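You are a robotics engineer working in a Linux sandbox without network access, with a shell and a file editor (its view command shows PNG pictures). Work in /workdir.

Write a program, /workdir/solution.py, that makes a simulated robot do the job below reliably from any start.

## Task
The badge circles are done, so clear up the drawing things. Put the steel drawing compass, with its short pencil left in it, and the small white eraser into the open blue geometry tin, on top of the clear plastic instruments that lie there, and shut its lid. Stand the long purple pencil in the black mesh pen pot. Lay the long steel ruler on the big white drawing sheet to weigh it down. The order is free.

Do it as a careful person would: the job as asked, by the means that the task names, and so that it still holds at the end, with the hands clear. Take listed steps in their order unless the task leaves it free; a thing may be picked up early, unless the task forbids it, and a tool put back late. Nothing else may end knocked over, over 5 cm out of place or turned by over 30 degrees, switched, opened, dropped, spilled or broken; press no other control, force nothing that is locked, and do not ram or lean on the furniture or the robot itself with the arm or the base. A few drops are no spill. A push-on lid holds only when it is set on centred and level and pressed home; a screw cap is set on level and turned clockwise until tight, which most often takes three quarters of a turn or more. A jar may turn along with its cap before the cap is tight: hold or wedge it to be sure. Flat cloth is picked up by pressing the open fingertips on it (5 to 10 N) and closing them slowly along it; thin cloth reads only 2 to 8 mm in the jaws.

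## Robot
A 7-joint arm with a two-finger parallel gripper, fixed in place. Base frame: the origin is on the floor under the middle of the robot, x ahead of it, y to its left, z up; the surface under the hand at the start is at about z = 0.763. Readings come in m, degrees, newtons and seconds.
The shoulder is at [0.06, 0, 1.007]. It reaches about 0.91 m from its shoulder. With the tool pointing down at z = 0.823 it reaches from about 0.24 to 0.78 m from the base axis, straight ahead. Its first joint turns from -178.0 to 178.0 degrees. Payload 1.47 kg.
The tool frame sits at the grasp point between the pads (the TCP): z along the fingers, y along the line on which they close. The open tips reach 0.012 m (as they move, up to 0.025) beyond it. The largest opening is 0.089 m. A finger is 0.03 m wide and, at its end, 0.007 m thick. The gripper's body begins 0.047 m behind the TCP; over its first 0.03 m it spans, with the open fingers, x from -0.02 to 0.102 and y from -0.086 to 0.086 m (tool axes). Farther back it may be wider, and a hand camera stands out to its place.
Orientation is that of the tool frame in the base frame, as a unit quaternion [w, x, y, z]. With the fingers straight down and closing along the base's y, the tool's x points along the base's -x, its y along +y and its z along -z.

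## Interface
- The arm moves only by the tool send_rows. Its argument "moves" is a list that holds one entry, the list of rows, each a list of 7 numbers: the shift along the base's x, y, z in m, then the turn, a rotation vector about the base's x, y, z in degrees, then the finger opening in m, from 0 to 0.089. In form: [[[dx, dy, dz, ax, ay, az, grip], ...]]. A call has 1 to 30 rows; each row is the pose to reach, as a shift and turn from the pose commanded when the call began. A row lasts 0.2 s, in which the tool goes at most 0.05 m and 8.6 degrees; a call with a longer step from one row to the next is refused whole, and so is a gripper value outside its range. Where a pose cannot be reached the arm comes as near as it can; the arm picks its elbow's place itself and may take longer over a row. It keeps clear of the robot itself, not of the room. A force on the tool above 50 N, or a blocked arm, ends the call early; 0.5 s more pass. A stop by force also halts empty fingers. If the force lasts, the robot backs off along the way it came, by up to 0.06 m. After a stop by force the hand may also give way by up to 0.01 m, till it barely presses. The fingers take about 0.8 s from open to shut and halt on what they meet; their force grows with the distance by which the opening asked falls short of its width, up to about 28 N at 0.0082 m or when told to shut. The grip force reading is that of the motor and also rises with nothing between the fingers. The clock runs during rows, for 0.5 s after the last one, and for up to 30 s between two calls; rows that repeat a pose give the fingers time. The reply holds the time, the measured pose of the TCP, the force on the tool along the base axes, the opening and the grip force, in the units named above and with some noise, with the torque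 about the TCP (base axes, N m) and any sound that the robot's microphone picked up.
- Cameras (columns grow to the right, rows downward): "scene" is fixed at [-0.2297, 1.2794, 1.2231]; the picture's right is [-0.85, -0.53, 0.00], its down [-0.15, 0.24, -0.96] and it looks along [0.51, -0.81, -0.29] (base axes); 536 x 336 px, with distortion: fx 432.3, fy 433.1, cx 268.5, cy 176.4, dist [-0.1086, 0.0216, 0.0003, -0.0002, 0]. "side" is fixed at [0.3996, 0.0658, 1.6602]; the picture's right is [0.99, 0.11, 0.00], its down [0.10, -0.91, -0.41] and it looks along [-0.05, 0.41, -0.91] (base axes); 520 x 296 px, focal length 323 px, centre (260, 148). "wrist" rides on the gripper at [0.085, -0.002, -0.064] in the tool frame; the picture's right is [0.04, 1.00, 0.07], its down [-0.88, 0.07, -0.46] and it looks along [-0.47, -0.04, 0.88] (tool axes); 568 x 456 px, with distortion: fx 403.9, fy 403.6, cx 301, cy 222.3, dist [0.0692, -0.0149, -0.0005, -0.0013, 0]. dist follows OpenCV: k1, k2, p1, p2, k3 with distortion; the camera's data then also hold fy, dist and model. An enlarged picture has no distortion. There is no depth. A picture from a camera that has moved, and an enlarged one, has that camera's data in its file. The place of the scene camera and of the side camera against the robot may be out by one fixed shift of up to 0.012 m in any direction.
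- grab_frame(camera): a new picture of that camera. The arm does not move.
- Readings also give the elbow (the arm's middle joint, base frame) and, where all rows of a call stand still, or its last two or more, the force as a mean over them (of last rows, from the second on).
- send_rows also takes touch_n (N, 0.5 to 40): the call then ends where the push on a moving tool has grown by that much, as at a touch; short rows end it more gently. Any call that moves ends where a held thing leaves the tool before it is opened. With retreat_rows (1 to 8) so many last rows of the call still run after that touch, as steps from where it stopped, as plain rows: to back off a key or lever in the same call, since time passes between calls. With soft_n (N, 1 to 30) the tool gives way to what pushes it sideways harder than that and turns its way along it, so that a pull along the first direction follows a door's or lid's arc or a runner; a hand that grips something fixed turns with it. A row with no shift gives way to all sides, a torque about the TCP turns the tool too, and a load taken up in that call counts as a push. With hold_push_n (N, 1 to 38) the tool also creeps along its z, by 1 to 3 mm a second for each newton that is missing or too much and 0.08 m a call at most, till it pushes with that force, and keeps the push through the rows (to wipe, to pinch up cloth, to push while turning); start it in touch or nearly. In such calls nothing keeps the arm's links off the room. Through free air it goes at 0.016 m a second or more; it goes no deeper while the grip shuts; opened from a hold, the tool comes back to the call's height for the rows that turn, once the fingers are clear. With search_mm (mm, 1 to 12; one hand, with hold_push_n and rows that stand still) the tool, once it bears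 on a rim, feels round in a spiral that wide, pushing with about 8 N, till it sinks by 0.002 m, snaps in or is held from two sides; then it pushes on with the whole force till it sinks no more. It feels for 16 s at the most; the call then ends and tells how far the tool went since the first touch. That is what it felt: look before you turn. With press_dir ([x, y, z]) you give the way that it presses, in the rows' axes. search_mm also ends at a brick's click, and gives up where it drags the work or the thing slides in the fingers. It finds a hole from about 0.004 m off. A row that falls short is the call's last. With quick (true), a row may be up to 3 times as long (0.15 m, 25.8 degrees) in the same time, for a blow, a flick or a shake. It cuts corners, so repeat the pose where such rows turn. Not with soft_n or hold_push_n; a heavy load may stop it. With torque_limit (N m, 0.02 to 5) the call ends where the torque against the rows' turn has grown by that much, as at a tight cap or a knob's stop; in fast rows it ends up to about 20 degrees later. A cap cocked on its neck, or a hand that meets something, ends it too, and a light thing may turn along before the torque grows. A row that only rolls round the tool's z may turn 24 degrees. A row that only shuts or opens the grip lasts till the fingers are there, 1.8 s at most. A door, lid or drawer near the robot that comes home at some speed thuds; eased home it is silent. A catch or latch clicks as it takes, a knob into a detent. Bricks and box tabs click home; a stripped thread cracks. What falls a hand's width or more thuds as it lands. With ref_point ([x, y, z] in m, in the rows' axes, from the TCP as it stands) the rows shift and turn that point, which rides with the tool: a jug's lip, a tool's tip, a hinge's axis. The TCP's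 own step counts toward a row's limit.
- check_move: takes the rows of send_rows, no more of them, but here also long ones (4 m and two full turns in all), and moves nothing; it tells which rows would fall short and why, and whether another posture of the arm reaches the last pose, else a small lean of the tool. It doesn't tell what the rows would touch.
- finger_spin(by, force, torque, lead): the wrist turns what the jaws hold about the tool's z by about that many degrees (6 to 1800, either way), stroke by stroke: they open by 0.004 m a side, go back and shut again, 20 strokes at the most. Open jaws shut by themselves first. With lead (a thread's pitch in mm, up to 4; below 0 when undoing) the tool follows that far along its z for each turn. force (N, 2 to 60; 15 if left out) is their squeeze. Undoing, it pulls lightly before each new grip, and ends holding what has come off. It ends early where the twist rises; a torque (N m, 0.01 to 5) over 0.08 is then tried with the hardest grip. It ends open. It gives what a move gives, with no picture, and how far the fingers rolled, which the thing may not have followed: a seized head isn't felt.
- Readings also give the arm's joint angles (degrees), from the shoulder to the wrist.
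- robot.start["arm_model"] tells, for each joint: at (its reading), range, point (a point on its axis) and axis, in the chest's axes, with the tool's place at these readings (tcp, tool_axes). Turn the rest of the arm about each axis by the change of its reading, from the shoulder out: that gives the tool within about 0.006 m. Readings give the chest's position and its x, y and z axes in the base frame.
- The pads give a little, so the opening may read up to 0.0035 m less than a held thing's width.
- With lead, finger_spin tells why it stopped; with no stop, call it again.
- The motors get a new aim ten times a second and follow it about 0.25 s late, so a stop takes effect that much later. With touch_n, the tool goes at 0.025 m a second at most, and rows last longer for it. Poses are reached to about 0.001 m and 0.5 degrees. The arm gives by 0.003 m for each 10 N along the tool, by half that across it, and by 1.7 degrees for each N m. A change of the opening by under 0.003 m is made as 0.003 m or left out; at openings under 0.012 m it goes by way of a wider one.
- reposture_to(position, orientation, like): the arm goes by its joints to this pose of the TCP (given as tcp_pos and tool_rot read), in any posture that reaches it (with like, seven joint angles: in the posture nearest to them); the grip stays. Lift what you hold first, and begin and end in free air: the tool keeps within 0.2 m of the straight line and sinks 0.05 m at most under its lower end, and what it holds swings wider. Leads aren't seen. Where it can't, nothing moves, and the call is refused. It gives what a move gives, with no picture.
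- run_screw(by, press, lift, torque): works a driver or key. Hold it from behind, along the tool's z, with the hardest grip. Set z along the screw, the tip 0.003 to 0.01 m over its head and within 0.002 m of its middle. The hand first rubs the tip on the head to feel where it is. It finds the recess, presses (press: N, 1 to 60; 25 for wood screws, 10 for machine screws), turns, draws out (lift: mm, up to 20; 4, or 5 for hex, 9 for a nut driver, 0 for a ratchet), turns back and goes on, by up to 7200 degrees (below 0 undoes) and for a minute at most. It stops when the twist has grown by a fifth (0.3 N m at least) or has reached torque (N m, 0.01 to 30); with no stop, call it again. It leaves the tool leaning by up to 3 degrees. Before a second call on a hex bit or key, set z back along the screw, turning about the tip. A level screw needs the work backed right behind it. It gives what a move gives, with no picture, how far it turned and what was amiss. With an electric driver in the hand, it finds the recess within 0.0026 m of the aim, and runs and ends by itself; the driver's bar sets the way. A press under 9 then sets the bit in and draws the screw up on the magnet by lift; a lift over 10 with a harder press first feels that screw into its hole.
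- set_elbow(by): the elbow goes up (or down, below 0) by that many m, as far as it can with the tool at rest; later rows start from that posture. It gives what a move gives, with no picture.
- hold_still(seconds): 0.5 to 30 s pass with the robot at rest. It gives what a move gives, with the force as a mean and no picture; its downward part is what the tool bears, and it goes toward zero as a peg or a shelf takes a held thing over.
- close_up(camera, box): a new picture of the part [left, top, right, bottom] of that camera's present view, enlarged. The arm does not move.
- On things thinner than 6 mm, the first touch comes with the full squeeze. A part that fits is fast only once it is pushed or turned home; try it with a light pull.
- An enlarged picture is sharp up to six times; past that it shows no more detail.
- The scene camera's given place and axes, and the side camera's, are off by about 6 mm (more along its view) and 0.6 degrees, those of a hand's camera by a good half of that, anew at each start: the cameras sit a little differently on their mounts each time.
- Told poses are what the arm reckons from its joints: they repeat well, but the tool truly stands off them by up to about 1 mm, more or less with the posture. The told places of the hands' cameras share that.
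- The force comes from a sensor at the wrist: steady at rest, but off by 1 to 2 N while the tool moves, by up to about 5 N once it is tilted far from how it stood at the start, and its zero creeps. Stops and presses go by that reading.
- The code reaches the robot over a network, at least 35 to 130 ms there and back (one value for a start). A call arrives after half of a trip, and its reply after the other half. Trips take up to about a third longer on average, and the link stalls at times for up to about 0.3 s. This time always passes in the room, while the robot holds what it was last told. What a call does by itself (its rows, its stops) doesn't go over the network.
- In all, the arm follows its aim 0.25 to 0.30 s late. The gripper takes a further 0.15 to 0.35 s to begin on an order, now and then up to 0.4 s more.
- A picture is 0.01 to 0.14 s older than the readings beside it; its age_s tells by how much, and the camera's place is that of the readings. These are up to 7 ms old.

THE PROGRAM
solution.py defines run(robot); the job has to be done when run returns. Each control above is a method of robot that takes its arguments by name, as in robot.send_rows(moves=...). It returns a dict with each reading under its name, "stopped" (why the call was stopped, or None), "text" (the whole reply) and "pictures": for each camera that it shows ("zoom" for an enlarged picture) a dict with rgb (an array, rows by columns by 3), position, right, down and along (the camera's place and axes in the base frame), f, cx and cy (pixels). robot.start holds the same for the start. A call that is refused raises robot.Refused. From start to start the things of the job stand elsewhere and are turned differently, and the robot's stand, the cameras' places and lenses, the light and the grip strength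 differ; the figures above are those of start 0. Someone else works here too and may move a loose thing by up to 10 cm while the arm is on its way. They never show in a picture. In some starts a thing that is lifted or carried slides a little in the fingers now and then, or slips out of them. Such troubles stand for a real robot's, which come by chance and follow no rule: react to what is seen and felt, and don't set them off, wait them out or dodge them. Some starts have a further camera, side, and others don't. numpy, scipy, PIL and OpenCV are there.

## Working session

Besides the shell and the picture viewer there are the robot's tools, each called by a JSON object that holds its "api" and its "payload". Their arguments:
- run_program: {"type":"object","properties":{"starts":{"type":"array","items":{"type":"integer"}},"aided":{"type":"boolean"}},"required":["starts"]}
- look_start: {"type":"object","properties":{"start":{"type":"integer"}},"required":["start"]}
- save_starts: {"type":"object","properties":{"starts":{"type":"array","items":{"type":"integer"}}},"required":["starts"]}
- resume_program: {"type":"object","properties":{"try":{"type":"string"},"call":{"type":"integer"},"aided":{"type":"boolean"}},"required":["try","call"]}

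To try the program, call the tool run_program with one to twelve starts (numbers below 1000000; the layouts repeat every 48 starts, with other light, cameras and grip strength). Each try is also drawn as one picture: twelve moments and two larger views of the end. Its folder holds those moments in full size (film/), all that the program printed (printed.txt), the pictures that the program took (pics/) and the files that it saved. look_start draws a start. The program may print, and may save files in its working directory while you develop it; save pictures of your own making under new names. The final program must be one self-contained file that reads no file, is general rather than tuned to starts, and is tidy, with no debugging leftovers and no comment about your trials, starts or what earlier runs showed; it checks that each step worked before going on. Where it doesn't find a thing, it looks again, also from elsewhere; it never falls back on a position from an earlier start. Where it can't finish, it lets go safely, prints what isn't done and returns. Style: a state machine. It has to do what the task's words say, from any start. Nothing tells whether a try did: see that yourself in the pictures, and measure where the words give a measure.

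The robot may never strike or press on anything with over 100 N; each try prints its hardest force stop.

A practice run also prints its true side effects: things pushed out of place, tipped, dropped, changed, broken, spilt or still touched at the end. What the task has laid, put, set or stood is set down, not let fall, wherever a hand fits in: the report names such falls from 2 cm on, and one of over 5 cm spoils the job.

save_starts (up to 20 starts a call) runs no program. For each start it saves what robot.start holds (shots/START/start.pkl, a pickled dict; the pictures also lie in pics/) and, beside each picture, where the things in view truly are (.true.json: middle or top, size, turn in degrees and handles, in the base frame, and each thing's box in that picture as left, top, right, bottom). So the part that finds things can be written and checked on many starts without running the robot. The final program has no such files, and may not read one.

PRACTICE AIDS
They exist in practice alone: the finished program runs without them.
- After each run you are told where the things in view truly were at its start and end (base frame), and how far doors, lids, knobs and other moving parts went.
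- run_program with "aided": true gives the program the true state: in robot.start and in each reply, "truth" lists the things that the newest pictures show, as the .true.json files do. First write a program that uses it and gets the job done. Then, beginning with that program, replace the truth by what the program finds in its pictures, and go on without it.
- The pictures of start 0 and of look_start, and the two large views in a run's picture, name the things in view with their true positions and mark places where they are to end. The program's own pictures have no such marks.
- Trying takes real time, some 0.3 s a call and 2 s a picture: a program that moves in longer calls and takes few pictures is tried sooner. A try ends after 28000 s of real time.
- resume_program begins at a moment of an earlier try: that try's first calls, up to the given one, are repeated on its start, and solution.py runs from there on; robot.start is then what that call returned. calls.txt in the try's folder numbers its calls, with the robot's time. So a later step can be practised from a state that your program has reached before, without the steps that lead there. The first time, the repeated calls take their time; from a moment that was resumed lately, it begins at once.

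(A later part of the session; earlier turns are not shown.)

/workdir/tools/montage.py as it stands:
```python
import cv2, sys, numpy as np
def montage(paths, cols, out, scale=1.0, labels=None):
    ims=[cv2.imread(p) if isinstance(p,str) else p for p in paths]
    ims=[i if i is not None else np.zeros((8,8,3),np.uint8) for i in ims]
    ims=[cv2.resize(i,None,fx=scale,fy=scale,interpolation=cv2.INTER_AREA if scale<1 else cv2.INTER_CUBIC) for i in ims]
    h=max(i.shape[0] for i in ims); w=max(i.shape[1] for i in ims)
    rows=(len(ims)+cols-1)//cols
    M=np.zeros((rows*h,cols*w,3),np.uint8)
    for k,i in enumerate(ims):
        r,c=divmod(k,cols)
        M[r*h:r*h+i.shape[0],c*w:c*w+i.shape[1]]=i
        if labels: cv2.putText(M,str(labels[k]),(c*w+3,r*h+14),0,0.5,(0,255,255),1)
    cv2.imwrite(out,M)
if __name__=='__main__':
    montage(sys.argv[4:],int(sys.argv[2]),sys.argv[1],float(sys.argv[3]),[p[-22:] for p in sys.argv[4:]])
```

{"api": "run_program", "payload": {"starts": [0,2], "aided": true}}

```text
start 0: the program ran to its end; ended at 397 s after 199 calls; force stops 0; side effects: none; picture: runs/015_start0/film.png
truly, at the start (base frame, m): drawing compass middle [0.536, 0.48, 0.768], turned -65.0 degrees; geometry tin inside top [0.493, 0.249, 0.765], turned 129.0 degrees; eraser middle [0.607, 0.299, 0.769], turned 153.0 degrees; geometry tin lid middle [0.459, 0.221, 0.833], turned to 88.0 degrees (shut 0.0, open 115.0); long pencil middle [0.309, 0.416, 0.766], turned 167.0 degrees; pen pot top [0.127, 0.443, 0.767], turned -159.0 degrees; steel ruler middle [0.33, 0.252, 0.763], turned 132.0 degrees; drawing sheet middle [0.394, 0.663, 0.763], its own corners [[0.216, 0.699, 0.763], [0.42, 0.483, 0.763], [0.573, 0.627, 0.763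], [0.369, 0.843, 0.763]], 100% lying open; pen pot middle [0.127, 0.443, 0.812], turned -159.0 degrees; left table drawer middle [0.271, 0.529, 0.668], slid to 0.0 (shut 0.0, open 0.3); set square middle [0.46, 0.29, 0.766], turned 129.0 degrees
truly, at the end (base frame, m): drawing compass middle [0.481, 0.261, 0.772], turned -122.0 degrees; geometry tin inside top [0.494, 0.249, 0.765], turned 129.0 degrees; eraser middle [0.534, 0.202, 0.772], turned -141.0 degrees; geometry tin lid middle [0.496, 0.251, 0.786], turned to -0.0 degrees (shut 0.0, open 115.0); long pencil middle [0.105, 0.455, 0.844], turned 150.0 degrees; pen pot top [0.127, 0.443, 0.767], turned -159.0 degrees; steel ruler middle [0.395, 0.668, 0.764], turned 163.0 degrees; drawing sheet middle [0.394, 0.662, 0.764], its own corners [[0.216, 0.698, 0.77], [0.42, 0.483, 0.763], [0.573, 0.627, 0.763], [0.368, 0.842, 0.763]], 100% lying open; pen pot middle [0.127, 0.443, 0.812], turned -159.0 degrees; left table drawer middle [0.271, 0.529, 0.668], slid to 0.0 (shut 0.0, open 0.3); compass head middle [0.466, 0.298, 0.772], turned to 11.8 degrees (shut 0.0, open 48.0)
truly, parts that move: geometry tin lid turns from 0 (shut) to 115 (open) degrees: 88 at the start, -0 to 110.6 on the way, -0 at the end; left table drawer slides from 0 (shut) to 300 (open) mm: 0 at the start, 0 to 0 on the way, 0 at the end; compass head turns from 0 (shut) to 48 (open) degrees: 11.8 at the start, 11.8 to 11.8 on the way, 11.8 at the end; compass needle leg turns from 6 (shut) to 90 (open) degrees: 23.6 at the start, 23.6 to 23.6 on the way, 23.6 at the end; compass clamp nut turns from 0 (shut) to 180 (open) degrees: 0 at the start, 0 to 0 on the way, 0 at the end

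start 2: the program ran to its end; ended at 656 s after 389 calls; force stops 0; side effects: none; picture: runs/015_start2/film.png
truly, at the start (base frame, m): drawing compass middle [0.46, 0.502, 0.763], turned -43.0 degrees; geometry tin inside top [0.388, 0.319, 0.76], turned 143.0 degrees; eraser middle [0.671, 0.376, 0.764], turned 77.0 degrees; geometry tin lid middle [0.349, 0.266, 0.824], turned to 112.9 degrees (shut 0.0, open 115.0); long pencil middle [0.256, 0.402, 0.762], turned 54.0 degrees; pen pot top [0.021, 0.466, 0.762], turned -153.0 degrees; steel ruler middle [0.204, 0.302, 0.758], turned -33.0 degrees; drawing sheet middle [0.278, 0.677, 0.758], its own corners [[0.097, 0.694, 0.758], [0.322, 0.5, 0.758], [0.459, 0.659, 0.758], [0.234, 0.853, 0.758]], 100% lying open; pen pot middle [0.021, 0.466, 0.807], turned -153.0 degrees; set square middle [0.345, 0.35, 0.761], turned 143.0 degrees
truly, at the end (base frame, m): drawing compass middle [0.373, 0.327, 0.767], turned -109.0 degrees; geometry tin inside top [0.388, 0.319, 0.76], turned 143.0 degrees; eraser middle [0.44, 0.282, 0.767], turned 54.0 degrees; geometry tin lid middle [0.39, 0.321, 0.781], turned to -0.0 degrees (shut 0.0, open 115.0); long pencil middle [0.009, 0.468, 0.83], turned -15.0 degrees; pen pot top [0.021, 0.466, 0.762], turned -153.0 degrees; steel ruler middle [0.291, 0.679, 0.759], turned -73.0 degrees; drawing sheet middle [0.274, 0.675, 0.758], its own corners [[0.093, 0.687, 0.758], [0.324, 0.5, 0.758], [0.456, 0.663, 0.758], [0.225, 0.85, 0.758]], 100% lying open; pen pot middle [0.021, 0.466, 0.807], turned -153.0 degrees; compass head middle [0.35, 0.36, 0.767], turned to 11.8 degrees (shut 0.0, open 48.0); set square middle [0.346, 0.351, 0.761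], turned 143.0 degrees; short pencil middle [0.38, 0.31, 0.767], turned -34.0 degrees
truly, parts that move: geometry tin lid turns from 0 (shut) to 115 (open) degrees: 112.9 at the start, -0 to 112.9 on the way, -0 at the end; compass head turns from 0 (shut) to 48 (open) degrees: 11.8 at the start, 11.8 to 11.8 on the way, 11.8 at the end; compass needle leg turns from 6 (shut) to 90 (open) degrees: 23.6 at the start, 23.6 to 23.6 on the way, 23.6 at the end; compass clamp nut turns from 0 (shut) to 180 (open) degrees: 0 at the start, 0 to 0 on the way, 0 at the end; glue stick knob turns from 0 (shut) to 180 (open) degrees: -0 at the start, -0 to -0 on the way, -0 at the end; silver safety pin point turns from 0 (shut) to 28 (open) degrees: 0 at the start, 0 to 0 on the way, 0 at the end
[217 slide_ruler] ruler: it does not come to lie where the hand can take it
[330 slide_ruler] ruler: it does not come to lie where the hand can take it
```

```bash
cd /workdir && grep -v '   \. ' runs/015_start0/log.txt | cut -c1-150; echo; grep -v '   \. ' runs/015_start2/log.txt | grep -v unreachable | sed -n '/size_up_ruler/,$p' | grep -v 'sheet at' | cut -c1-150; grep -c unreachable runs/015_start2/log.txt
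```

```text
[0 0s] STATE choose None
[0 0s] STATE survey survey
[14 20s]  overview tin at [0.4914 0.2505] yaw 130 err 2.2mm 1d score 0.71 seen 1.00
[14 20s]  lid 88 88.0
[14 20s]  overview pot at [0.1235 0.4407] yaw 1 err 4.2mm -0d score 0.46 seen 1.00
[23 51s]  survey z 0.7633 0.763 [ 2.946  -3.3106  2.0705] [ 0.1721 -0.0208 -0.0309] [1.0111 1.0063 0.9826] edge 0.36000000000000026 44.84681678251978
[23 51s] STATE tick_off survey
[23 51s] STATE choose survey
[23 51s] STATE make_room compass
[26 60s]  seek make_room tin at [0.4938 0.2488] yaw 129 err 0.8mm 0d score 0.87 seen 1.00
[26 60s]  lid 88 88.0
[33 76s]  seek make_room tin at [0.4936 0.249 ] yaw 129 err 0.6mm 0d score 0.93 seen 1.00
[33 76s]  lid 110 110.6
[33 76s] STATE look_in_tin compass
[33 76s]  seek look_in_tin compass at [0.4761 0.1935] yaw 318 err 295.2mm -49d score 0.27 seen 1.00
[33 76s]  overview compass at [0.4965 0.4886] yaw 7 err 0.8mm 0d score 0.60 seen 1.00
[36 86s]  seek look_in_tin compass at [0.496  0.4881] yaw 7 err 1.0mm 0d score 0.78 seen 1.00
[36 86s] STATE pick_compass compass
[40 93s]  confirm compass at [0.495  0.4877] yaw 7 err 2.0mm 0d score 0.68 seen 1.00 known off 1
[45 101s] STATE lay_in_tin compass
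[50 108s]  confirm tin at [0.4932 0.2491] yaw 129 err 0.2mm 0d score 0.31 seen 0.32 known off 1
[55 119s] STATE make_room compass
[59 126s]  seek make_room tin at [0.494 0.249] yaw 129 err 1.0mm 0d score 0.93 seen 1.00
[59 126s]  lid 110 110.6
[59 126s] STATE look_in_tin compass
[59 126s]  seek look_in_tin compass at [0.4657 0.2998] yaw 309 err 1.8mm -0d score 0.56 seen 1.00
[59 126s] STATE tick_off compass
[59 126s] STATE choose compass
[59 126s] STATE make_room eraser
[63 131s]  seek make_room tin at [0.4936 0.2491] yaw 129 err 0.6mm 0d score 0.93 seen 1.00
[63 131s]  lid 110 110.6
[63 131s] STATE look_in_tin eraser
[63 131s]  seek look_in_tin eraser at [0.5051 0.1433] yaw 132 err 186.1mm -21d score 0.29 seen 1.00
[63 131s]  overview eraser at [0.6074 0.2987] yaw 153 err 0.5mm -0d score 0.78 seen 1.00
[66 136s]  seek look_in_tin eraser at [0.6079 0.2984] yaw 153 err 1.0mm 0d score 0.95 seen 1.00
[66 136s] STATE pick_eraser eraser
[70 142s]  confirm eraser at [0.608  0.2979] yaw 153 err 1.5mm 0d score 0.73 seen 1.00 known off 1
[75 150s] STATE lay_in_tin eraser
[80 156s]  confirm tin at [0.4942 0.2484] yaw 129 err 1.3mm -0d score 0.38 seen 0.42 known off 1
[85 167s] STATE make_room eraser
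[89 173s]  seek make_room tin at [0.4936 0.249 ] yaw 129 err 0.6mm 0d score 0.93 seen 1.00
[89 173s]  lid 110 110.6
[89 173s] STATE look_in_tin eraser
[89 173s]  seek look_in_tin eraser at [0.5347 0.202 ] yaw 40 err 0.7mm 1d score 0.78 seen 1.00
[89 173s] STATE tick_off eraser
[89 173s] STATE choose eraser
[89 173s] STATE shut_lid lid
[93 177s]  seek shut_lid tin at [0.4937 0.2491] yaw 129 err 0.7mm 0d score 0.93 seen 1.00
[93 177s]  lid 110 110.6
[103 204s]  seek shut_lid tin at [0.4945 0.2493] yaw 129 err 0.6mm 0d score 0.83 seen 1.00
[103 204s]  lid 0 -0.0
[103 204s] STATE tick_off lid
[103 204s] STATE choose lid
[103 204s] STATE size_up_ruler ruler
[103 204s]  overview sheet at [0.3949 0.6631] yaw 133 err 0.4mm 0d score 0.90 seen 0.97
[107 213s]  seek size_up_ruler sheet at [0.3949 0.663 ] yaw 133 err 0.4mm -0d score 0.94 seen 1.00
[107 213s]  overview ruler at [0.3309 0.2515] yaw 132 err 1.0mm 0d score 0.74 seen 1.00
[110 220s]  seek size_up_ruler ruler at [0.3307 0.2518] yaw 132 err 0.7mm 0d score 0.87 seen 1.00
[110 220s] STATE slide_ruler ruler
[132 249s]  confirm ruler at [0.3318 0.2506] yaw 132 err 2.3mm 0d score 0.44 seen 0.46 known off 1
[139 271s] STATE size_up_ruler ruler
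[143 280s]  seek size_up_ruler sheet at [0.3948 0.6626] yaw 133 err 0.5mm -0d score 0.94 seen 1.00
[147 288s]  seek size_up_ruler ruler at [0.4438 0.1085] yaw 167 err 0.9mm -0d score 0.69 seen 1.00
[148 288s] STATE pick_ruler ruler
[151 294s]  confirm ruler at [0.4432 0.1083] yaw 167 err 0.8mm -0d score 0.17 seen 0.37 known off 1
[158 308s] STATE lay_ruler ruler
[162 314s]  confirm sheet at [0.3949 0.6628] yaw 134 err 0.5mm 0d score 0.21 seen 0.21 known off 0
[167 325s] STATE check_ruler ruler
[171 332s]  seek check_ruler sheet at [0.3946 0.6627] yaw 134 err 0.4mm 0d score 0.93 seen 1.00
[171 332s]  seek check_ruler ruler at [0.4084 0.6645] yaw 163 err 13.8mm -0d score 0.45 seen 1.00
[171 332s] STATE tick_off ruler
[171 332s] STATE choose ruler
[171 332s] STATE pick_pencil pencil
[171 332s]  overview pencil at [0.3161 0.4143] yaw 167 err 7.3mm 0d score 0.82 seen 1.00
[174 338s]  seek pick_pencil pencil at [0.3168 0.4145] yaw 167 err 7.9mm 0d score 0.93 seen 1.00
[178 344s]  confirm pencil at [0.313  0.4152] yaw 167 err 4.0mm 0d score 0.80 seen 0.82 known off 8
[182 352s] STATE stand_pencil pencil
[185 359s]  seek stand_pencil pot at [0.1271 0.4433] yaw 0 err 0.3mm 0d score 0.52 seen 1.00
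[194 386s] STATE check_pencil pencil
[198 396s]  seek check_pencil pot at [0.1267 0.4433] yaw 3 err 0.4mm 0d score 0.64 seen 1.00
[198 396s] STATE tick_off pencil
[198 396s] STATE choose pencil
[198 396s] STATE withdraw pencil
[199 397s] END {'ruler', 'compass', 'lid', 'pencil', 'eraser', 'survey'} {} real 407 cpu 35

[96 191s] STATE size_up_ruler ruler
[100 200s]  overview ruler at [0.2021 0.303 ] yaw 147 err 2.1mm 0d score 0.59 seen 1.00
[103 206s]  seek size_up_ruler ruler at [0.2035 0.3024] yaw 147 err 0.7mm 0d score 0.85 seen 1.00
[103 206s] STATE slide_ruler ruler
[129 238s]  confirm ruler at [0.2047 0.3021] yaw 147 err 0.7mm 0d score 0.49 seen 0.51 known off 1
[135 256s] STATE size_up_ruler ruler
[141 268s]  seek size_up_ruler ruler at [0.169  0.3021] yaw 103 err 0.1mm 0d score 0.68 seen 1.00
[142 268s] STATE slide_ruler ruler
[169 300s]  confirm ruler at [0.1701 0.2988] yaw 103 err 3.4mm -0d score 0.37 seen 0.38 known off 0
[174 312s] STATE size_up_ruler ruler
[180 323s]  seek size_up_ruler ruler at [0.1704 0.3032] yaw 85 err 1.1mm -0d score 0.62 seen 0.94
[181 323s] STATE slide_ruler ruler
[205 356s]  confirm ruler at [0.1713 0.3037] yaw 85 err 0.4mm 0d score 0.22 seen 0.22 known off 1
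[210 364s] STATE size_up_ruler ruler
[216 376s]  seek size_up_ruler ruler at [0.1713 0.3039] yaw 83 err 2.2mm -0d score 0.60 seen 0.93
[217 376s] STATE slide_ruler ruler
[217 376s] PRINT ruler: it does not come to lie where the hand can take it
[217 376s] STATE recover ruler
[218 377s] STATE choose ruler
[218 377s] STATE size_up_ruler ruler
[224 388s]  seek size_up_ruler ruler at [0.1714 0.305 ] yaw 83 err 1.2mm -0d score 0.59 seen 0.91
[225 388s] STATE slide_ruler ruler
[248 419s]  confirm ruler at [0.1724 0.3061] yaw 83 err 0.4mm 0d score 0.22 seen 0.22 known off 1
[253 427s] STATE size_up_ruler ruler
[259 439s]  seek size_up_ruler ruler at [0.1723 0.3056] yaw 82 err 1.5mm 0d score 0.59 seen 0.90
[260 439s] STATE slide_ruler ruler
[283 470s]  confirm ruler at [0.1732 0.3072] yaw 83 err 0.3mm 1d score 0.22 seen 0.23 known off 2
[288 478s] STATE size_up_ruler ruler
[294 490s]  seek size_up_ruler ruler at [0.1721 0.306 ] yaw 82 err 1.3mm 0d score 0.59 seen 0.90
[295 490s] STATE slide_ruler ruler
[318 522s]  confirm ruler at [0.173  0.3065] yaw 83 err 0.5mm 1d score 0.22 seen 0.23 known off 1
[323 530s] STATE size_up_ruler ruler
[329 542s]  seek size_up_ruler ruler at [0.1719 0.3053] yaw 82 err 2.0mm 0d score 0.61 seen 0.93
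[330 542s] STATE slide_ruler ruler
[330 542s] PRINT ruler: it does not come to lie where the hand can take it
[330 542s] STATE recover ruler
[331 544s] STATE choose ruler
[331 544s] STATE size_up_ruler ruler
[337 554s]  seek size_up_ruler ruler at [0.1718 0.3067] yaw 82 err 1.2mm 0d score 0.58 seen 0.90
[338 554s] STATE pick_ruler ruler
[341 559s]  confirm ruler at [0.1716 0.3014] yaw 82 err 5.8mm 0d score 0.24 seen 0.43 known off 1
[348 574s] STATE lay_ruler ruler
[357 588s] STATE check_ruler ruler
[361 596s]  seek check_ruler ruler at [0.2852 0.6955] yaw 107 err 17.5mm -0d score 0.48 seen 1.00
[361 596s] STATE tick_off ruler
[361 596s] STATE choose ruler
[361 596s] STATE pick_pencil pencil
[361 596s]  overview pencil at [0.2517 0.3968] yaw 54 err 6.7mm 0d score 0.75 seen 1.00
[364 603s]  seek pick_pencil pencil at [0.2519 0.3968] yaw 54 err 6.6mm 0d score 0.91 seen 1.00
[368 608s]  confirm pencil at [0.2511 0.3959] yaw 54 err 7.8mm 0d score 0.75 seen 0.78 known off 7
[372 616s] STATE stand_pencil pencil
[375 620s]  seek stand_pencil pot at [0.021 0.467] yaw -3 err 1.0mm 0d score 0.56 seen 1.00
[384 644s] STATE check_pencil pencil
[388 655s]  seek check_pencil pot at [0.0211 0.4669] yaw -0 err 0.9mm 0d score 0.68 seen 1.00
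[388 655s] STATE tick_off pencil
[388 655s] STATE choose pencil
[388 655s] STATE withdraw pencil
[389 656s] END {'eraser', 'survey', 'lid', 'pencil', 'compass', 'ruler'} {'ruler': 2} real 670 cpu 46
13
```

View /workdir/runs/015_start0/film.png

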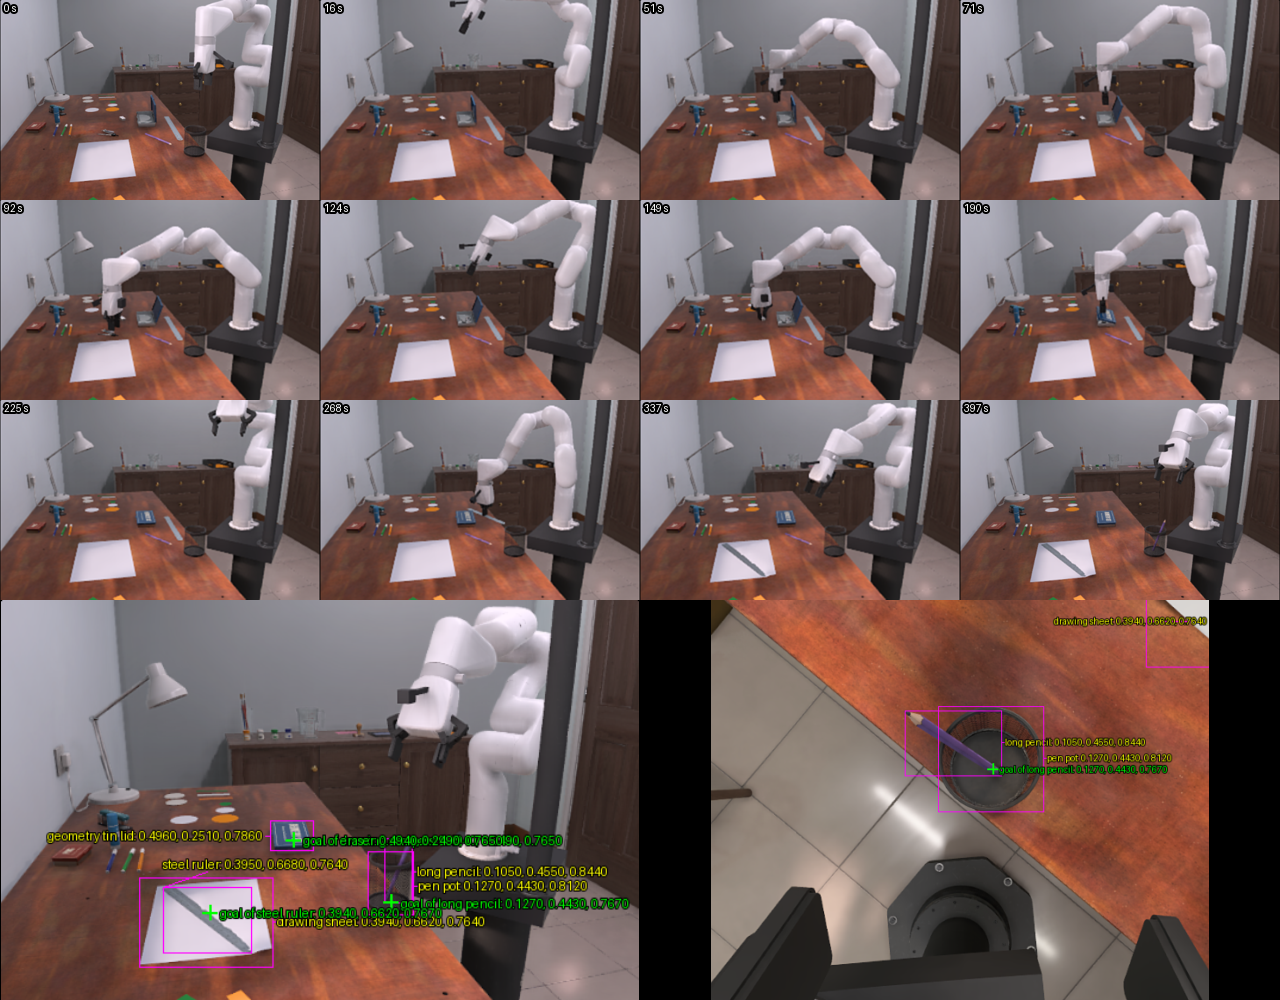

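```bash
cd /workdir && grep 'unreachable\|survey z' runs/015_start2/log.txt | cut -c1-200; sed -n '/STATE pick_ruler/,/STATE check_ruler/p' runs/015_start2/log.txt | cut -c1-190;  sed -n '/STATE pick_ruler/,/STATE check_ruler/p' runs/015_start0/log.txt | cut -c1-190; sed -n '/STATE shut_lid/,/STATE tick/p' runs/015_start0/log.txt | cut -c1-220; sed -n '/STATE stand_pencil/,/STATE check_p/p' runs/015_start0/log.txt | cut -c1-220; python3 tools/rv.py 015_start2 142 181 342 353 362 389
```

```text
[22 50s]  survey z 0.7585 0.758 [ 0.6393 -4.8561  0.8842] [-0.0232 -0.4277  0.1667] [0.9558 0.977  1.0673] edge 0.31300000000000017 50.89567258296636
[121 231s]    unreachable would fall short: row 3, 4, 5 (row 3: the arm would meet the robot's body; short by 0.013 m and 11.0 degrees; no clear posture reaches the last pose f
[122 231s]    unreachable would fall short: row 3, 4, 5 (row 3: the arm would meet the robot's body; short by 0.016 m and 14.0 degrees; no clear posture reaches the last pose f
[123 231s]    unreachable would fall short: row 3, 4, 5 (row 3: the arm would meet the robot's body; short by 0.021 m and 18.0 degrees; no clear posture reaches the last pose f
[142 268s]    unreachable would fall short: row 3, 4, 5 (row 3: the arm would meet the robot's body; short by 0.024 m and 21.0 degrees; no clear posture reaches the last pose f
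[161 293s]    unreachable would fall short: row 3, 4, 5 (row 3: the arm would meet the robot's body; short by 0.013 m and 11.0 degrees; no clear posture reaches the last pose f
[162 293s]    unreachable would fall short: row 3, 4, 5 (row 3: the arm would meet the robot's body; short by 0.023 m and 20.0 degrees; no clear posture reaches the last pose f
[163 293s]    unreachable would fall short: row 3, 4, 5 (row 3: the arm would meet the robot's body; short by 0.02 m and 18.0 degrees; no clear posture reaches the last pose fr
[181 323s]    unreachable would fall short: row 3, 4, 5 (row 3: the arm would meet the robot's body; short by 0.005 m and 4.0 degrees; no clear posture reaches the last pose fr
[217 376s]    unreachable would fall short: row 3, 5 (row 3: the arm would meet the robot's body; short by 0.008 m and 7.0 degrees; no clear posture reaches the last pose from 
[225 388s]    unreachable would fall short: row 3 (row 3: the arm would meet the robot's body; short by 0.008 m and 7.0 degrees; another posture of the arm reaches the last pos
[260 439s]    unreachable would fall short: row 3 (row 3: the arm would meet the robot's body; short by 0.006 m and 6.0 degrees; another posture of the arm reaches the last pos
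[295 490s]    unreachable would fall short: row 3 (row 3: the arm would meet the robot's body; short by 0.006 m and 5.0 degrees; another posture of the arm reaches the last pos
[330 542s]    unreachable would fall short: row 3 (row 3: the arm would meet the robot's body; short by 0.006 m and 6.0 degrees; another posture of the arm reaches the last pos
[338 554s] STATE pick_ruler ruler
[339 558s]    . send_rows 14  [0.1693, 0.231, 0.8329] w 0.0448 f [0.0, -0.1, 0.0] q [66, -33, 6, 172, -10, 40, -3]  
[340 559s]    . send_rows 2  [0.1692, 0.2311, 0.8331] w 0.0448 f [0.0, 0.0, 0.0] q [66, -33, 6, 172, -10, 40, -3]  
[341 559s]  confirm ruler at [0.1716 0.3014] yaw 82 err 5.8mm 0d score 0.24 seen 0.43 known off 1
[342 562s]    . send_rows 11  [0.1173, 0.2396, 0.7742] w 0.0448 f [1.6, 0.1, 0.9] q [56, 24, 57, 152, -63, 83, 86]  
[343 566s]    . send_rows 8 5 [0.1567, 0.2327, 0.7743] w 0.0448 f [1.5, 0.2, 1.2] q [21, 79, 81, 154, -91, 134, 93]  
[344 567s]    . send_rows 1  [0.1566, 0.2328, 0.7743] w 0.0296 f [1.4, 0.1, 0.9] q [21, 79, 81, 154, -91, 134, 93]  
[345 568s]    . send_rows 1  [0.1566, 0.2328, 0.7751] w 0.0198 f [1.5, 0.2, 0.9] q [21, 79, 81, 154, -90, 134, 93]  
[346 569s]    . send_rows 1  [0.1566, 0.2328, 0.7751] w 0.0118 f [1.4, 0.1, 0.9] q [21, 79, 81, 154, -90, 134, 93]  
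[347 570s]    . send_rows 1  [0.1567, 0.2328, 0.7756] w 0.0008 f [2.3, -0.1, 3.5] q [21, 79, 81, 154, -90, 134, 93]  
[348 574s]    . send_rows 14  [0.1686, 0.2312, 0.8332] w 0.0008 f [0.2, -0.3, -0.6] q [-33, 99, 110, 163, -80, 111, 47]  
[348 574s] STATE lay_ruler ruler
[350 578s]    . send_rows 19  [0.3074, 0.607, 0.8229] w 0.0008 f [0.2, 0.0, -0.8] q [26, 89, 98, 80, -101, 98, -2]  
[351 579s]    . send_rows 2  [0.3076, 0.6068, 0.8231] w 0.0008 f [0.1, 0.0, -0.8] q [26, 89, 98, 80, -101, 98, -2]  
[352 579s]  confirm sheet at [0.2788 0.6783] yaw 138 err 2.0mm -1d score 0.21 seen 0.22 known off 1
[353 581s]    . send_rows 5 4.5 [0.3066, 0.6077, 0.8041] w 0.0008 f [0.0, -0.2, -0.7] q [25, 90, 96, 80, -102, 96, -2]  
[354 584s]    . send_rows 30 2.5 [0.3068, 0.6082, 0.7946] w 0.0008 f [0.0, 0.0, -0.2] q [25, 91, 95, 80, -102, 95, -2] stopped in row 13: the force on the tool changed by as much as was ask 
[355 585s]    . send_rows 1  [0.3063, 0.608, 0.7985] w 0.0008 f [-0.1, 0.1, -0.7] q [25, 90, 96, 80, -101, 95, -2]  
[356 586s]    . send_rows 1  [0.3073, 0.6077, 0.7982] w 0.0597 f [0.1, 0.0, -0.3] q [26, 90, 96, 80, -101, 95, -2]  
[357 588s]    . send_rows 6  [0.3066, 0.6076, 0.8481] w 0.0597 f [0.0, 0.0, -0.4] q [27, 86, 99, 78, -98, 99, -3]  
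[357 588s] STATE check_ruler ruler
[148 288s] STATE pick_ruler ruler
[149 293s]    . send_rows 13  [0.3305, 0.1439, 0.8379] w 0.0449 f [0.0, 0.0, 0.0] q [18, -23, 8, 165, 20, 34, 23]  
[150 294s]    . send_rows 2  [0.3305, 0.1438, 0.838] w 0.0449 f [0.0, 0.1, -0.1] q [18, -23, 8, 165, 20, 34, 23]  
[151 294s]  confirm ruler at [0.4432 0.1083] yaw 167 err 0.8mm -0d score 0.17 seen 0.37 known off 1
[152 297s]    . send_rows 11  [0.3196, 0.0917, 0.7796] w 0.0449 f [-0.3, -0.1, 0.0] q [48, 12, -66, 164, 82, 70, -79]  
[153 299s]    . send_rows 9 5 [0.327, 0.131, 0.7795] w 0.0449 f [0.0, -0.3, -0.4] q [53, 9, -61, 165, 91, 66, -78]  
[154 300s]    . send_rows 1  [0.3273, 0.131, 0.7792] w 0.03 f [-0.4, -0.2, -0.3] q [54, 9, -61, 165, 91, 65, -78]  
[155 302s]    . send_rows 1  [0.3272, 0.131, 0.7791] w 0.0201 f [-0.3, -0.3, -0.4] q [54, 9, -61, 165, 91, 65, -78]  
[156 303s]    . send_rows 1  [0.3272, 0.131, 0.7791] w 0.0119 f [-0.3, -0.2, -0.2] q [54, 9, -61, 165, 91, 65, -78]  
[157 304s]    . send_rows 1  [0.3276, 0.1314, 0.7803] w 0.0007 f [-0.7, 0.5, 3.1] q [54, 9, -61, 165, 91, 66, -78]  
[158 308s]    . send_rows 14  [0.3298, 0.1428, 0.8362] w 0.0007 f [-0.2, 0.0, -0.9] q [20, -23, 5, 165, 17, 33, 24]  
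[158 308s] STATE lay_ruler ruler
[160 314s]    . send_rows 25  [0.2819, 0.6982, 0.8293] w 0.0007 f [-0.2, 0.3, -0.6] q [65, 56, 12, 59, -12, 56, 91]  
[161 314s]    . send_rows 2  [0.2822, 0.6979, 0.8293] w 0.0007 f [0.0, 0.0, -0.6] q [65, 56, 12, 60, -12, 56, 91]  
[162 314s]  confirm sheet at [0.3949 0.6628] yaw 134 err 0.5mm 0d score 0.21 seen 0.21 known off 0
[163 316s]    . send_rows 6 4.5 [0.2815, 0.6985, 0.809] w 0.0007 f [0.1, 0.0, -0.6] q [66, 58, 12, 60, -12, 54, 91]  
[164 320s]    . send_rows 30 2.5 [0.282, 0.6985, 0.7968] w 0.0007 f [0.2, -0.1, 0.6] q [66, 58, 12, 60, -12, 53, 91] stopped in row 16: the force on the tool changed by as much as was ask 
[165 321s]    . send_rows 1  [0.2816, 0.6979, 0.7999] w 0.0007 f [0.0, 0.1, -0.6] q [66, 58, 12, 60, -12, 53, 91]  
[166 323s]    . send_rows 1  [0.2817, 0.698, 0.8003] w 0.0597 f [0.0, 0.0, -0.2] q [66, 58, 12, 60, -12, 53, 91]  
[167 325s]    . send_rows 6  [0.2821, 0.6984, 0.8506] w 0.0601 f [0.0, 0.0, -0.3] q [66, 55, 12, 58, -11, 58, 91]  
[167 325s] STATE check_ruler ruler
[89 173s] STATE shut_lid lid
[90 175s]    . send_rows 3  [0.4644, 0.2392, 1.0269] w 0.0888 f [0.1, -0.1, -0.3] q [-7, -25, 34, 137, 25, 37, -18]  
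[91 176s]    . reposture_to 0  [0.4643, 0.2391, 1.0268] w 0.0888 f [0.0, -0.1, -0.2] q [-7, -25, 34, 137, 25, 37, -18]  
[92 177s]    . send_rows 2  [0.4643, 0.2391, 1.0268] w 0.0888 f [0.0, -0.3, -0.2] q [-7, -25, 34, 137, 25, 37, -18]  
[93 177s]  seek shut_lid tin at [0.4937 0.2491] yaw 129 err 0.7mm 0d score 0.93 seen 1.00
[93 177s]  lid 110 110.6
[94 181s]    . send_rows 8  [0.4092, 0.18, 0.9262] w 0.0201 f [0.1, 0.0, 0.0] q [-10, -15, 36, 136, 11, 56, -21]  
[95 184s]    . send_rows 11 5 [0.4095, 0.1805, 0.8762] w 0.0201 f [0.0, 0.0, 0.0] q [-11, -9, 38, 141, 7, 46, -18]  
[96 190s]    . send_rows 30 10 [0.5039, 0.257, 0.8366] w 0.0201 f [-0.1, 0.1, 0.0] q [-3, 21, 35, 117, -17, 47, 3]  
[97 191s]    . send_rows 2 10 [0.5064, 0.259, 0.8291] w 0.0201 f [0.0, 0.0, 0.2] q [-2, 23, 35, 116, -18, 47, 3]  
[98 197s]    . send_rows 30 20 [0.5064, 0.2596, 0.813] w 0.0201 f [-0.6, -0.2, 1.8] q [-1, 25, 33, 116, -19, 44, 4] stopped in row 29: the force on the tool changed by as much as was ask ['heard: click']
[99 199s]    . send_rows 5  [0.5057, 0.2592, 0.8523] w 0.0201 f [-0.1, -0.2, -0.3] q [-3, 20, 36, 115, -15, 49, 2]  
[100 202s]    . send_rows 10  [0.4642, 0.239, 1.0267] w 0.0888 f [-0.1, -0.2, -0.2] q [-3, -24, 31, 137, 22, 37, -16]  
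[101 203s]    . reposture_to 0  [0.4645, 0.2392, 1.0271] w 0.0888 f [0.0, 0.1, -0.1] q [-6, -24, 34, 137, 24, 38, -18]  
[102 204s]    . send_rows 2  [0.4644, 0.2392, 1.0268] w 0.0888 f [0.1, 0.0, -0.1] q [-6, -24, 34, 137, 24, 38, -18]  
[103 204s]  seek shut_lid tin at [0.4945 0.2493] yaw 129 err 0.6mm 0d score 0.83 seen 1.00
[103 204s]  lid 0 -0.0
[103 204s] STATE tick_off lid
[182 352s] STATE stand_pencil pencil
[183 358s]    . send_rows 28  [0.1132, 0.3671, 1.0269] w 0.0079 f [0.0, -0.3, -0.3] q [77, -43, 4, 153, 6, 42, -4]  
[184 359s]    . send_rows 2  [0.1132, 0.3672, 1.0268] w 0.0079 f [0.0, -0.2, -0.3] q [76, -43, 4, 153, 6, 42, -4]  
[185 359s]  seek stand_pencil pot at [0.1271 0.4433] yaw 0 err 0.3mm 0d score 0.52 seen 1.00
[187 366s]    . send_rows 30  [0.1151, 0.4388, 1.0317] w 0.0079 f [-0.4, 0.1, -0.2] q [74, -12, -13, 131, 54, 69, 49]  
[188 368s]    . send_rows 6  [0.1144, 0.4512, 1.0316] w 0.0079 f [-0.4, 0.2, -0.2] q [73, -5, -15, 127, 61, 77, 61]  
[189 373s]    . send_rows 26 4 [0.1246, 0.445, 0.93] w 0.0079 f [-0.4, 0.5, 0.1] q [71, 5, -14, 132, 66, 73, 46]  
[190 380s]    . send_rows 30 2 [0.1244, 0.4454, 0.9015] w 0.0079 f [-0.7, 0.5, 0.9] q [70, 9, -14, 132, 68, 72, 42] stopped in row 30: the force on the tool changed by as much as was ask 
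[191 382s]    . send_rows 5  [0.1077, 0.4541, 0.899] w 0.0079 f [0.0, 0.1, 0.0] q [74, 5, -11, 133, 64, 63, 49]  
[192 383s]    . send_rows 1  [0.1078, 0.4542, 0.8991] w 0.0079 f [-0.1, 0.2, -0.1] q [74, 5, -11, 133, 64, 63, 49]  
[193 384s]    . send_rows 1  [0.1078, 0.4542, 0.8991] w 0.0399 f [-0.3, 0.2, 0.0] q [74, 5, -11, 133, 64, 63, 49]  
[194 386s]    . send_rows 5  [0.149, 0.431, 0.9861] w 0.0399 f [-0.3, 0.1, 0.0] q [69, -4, -14, 128, 54, 73, 59]  
[194 386s] STATE check_pencil pencil
```

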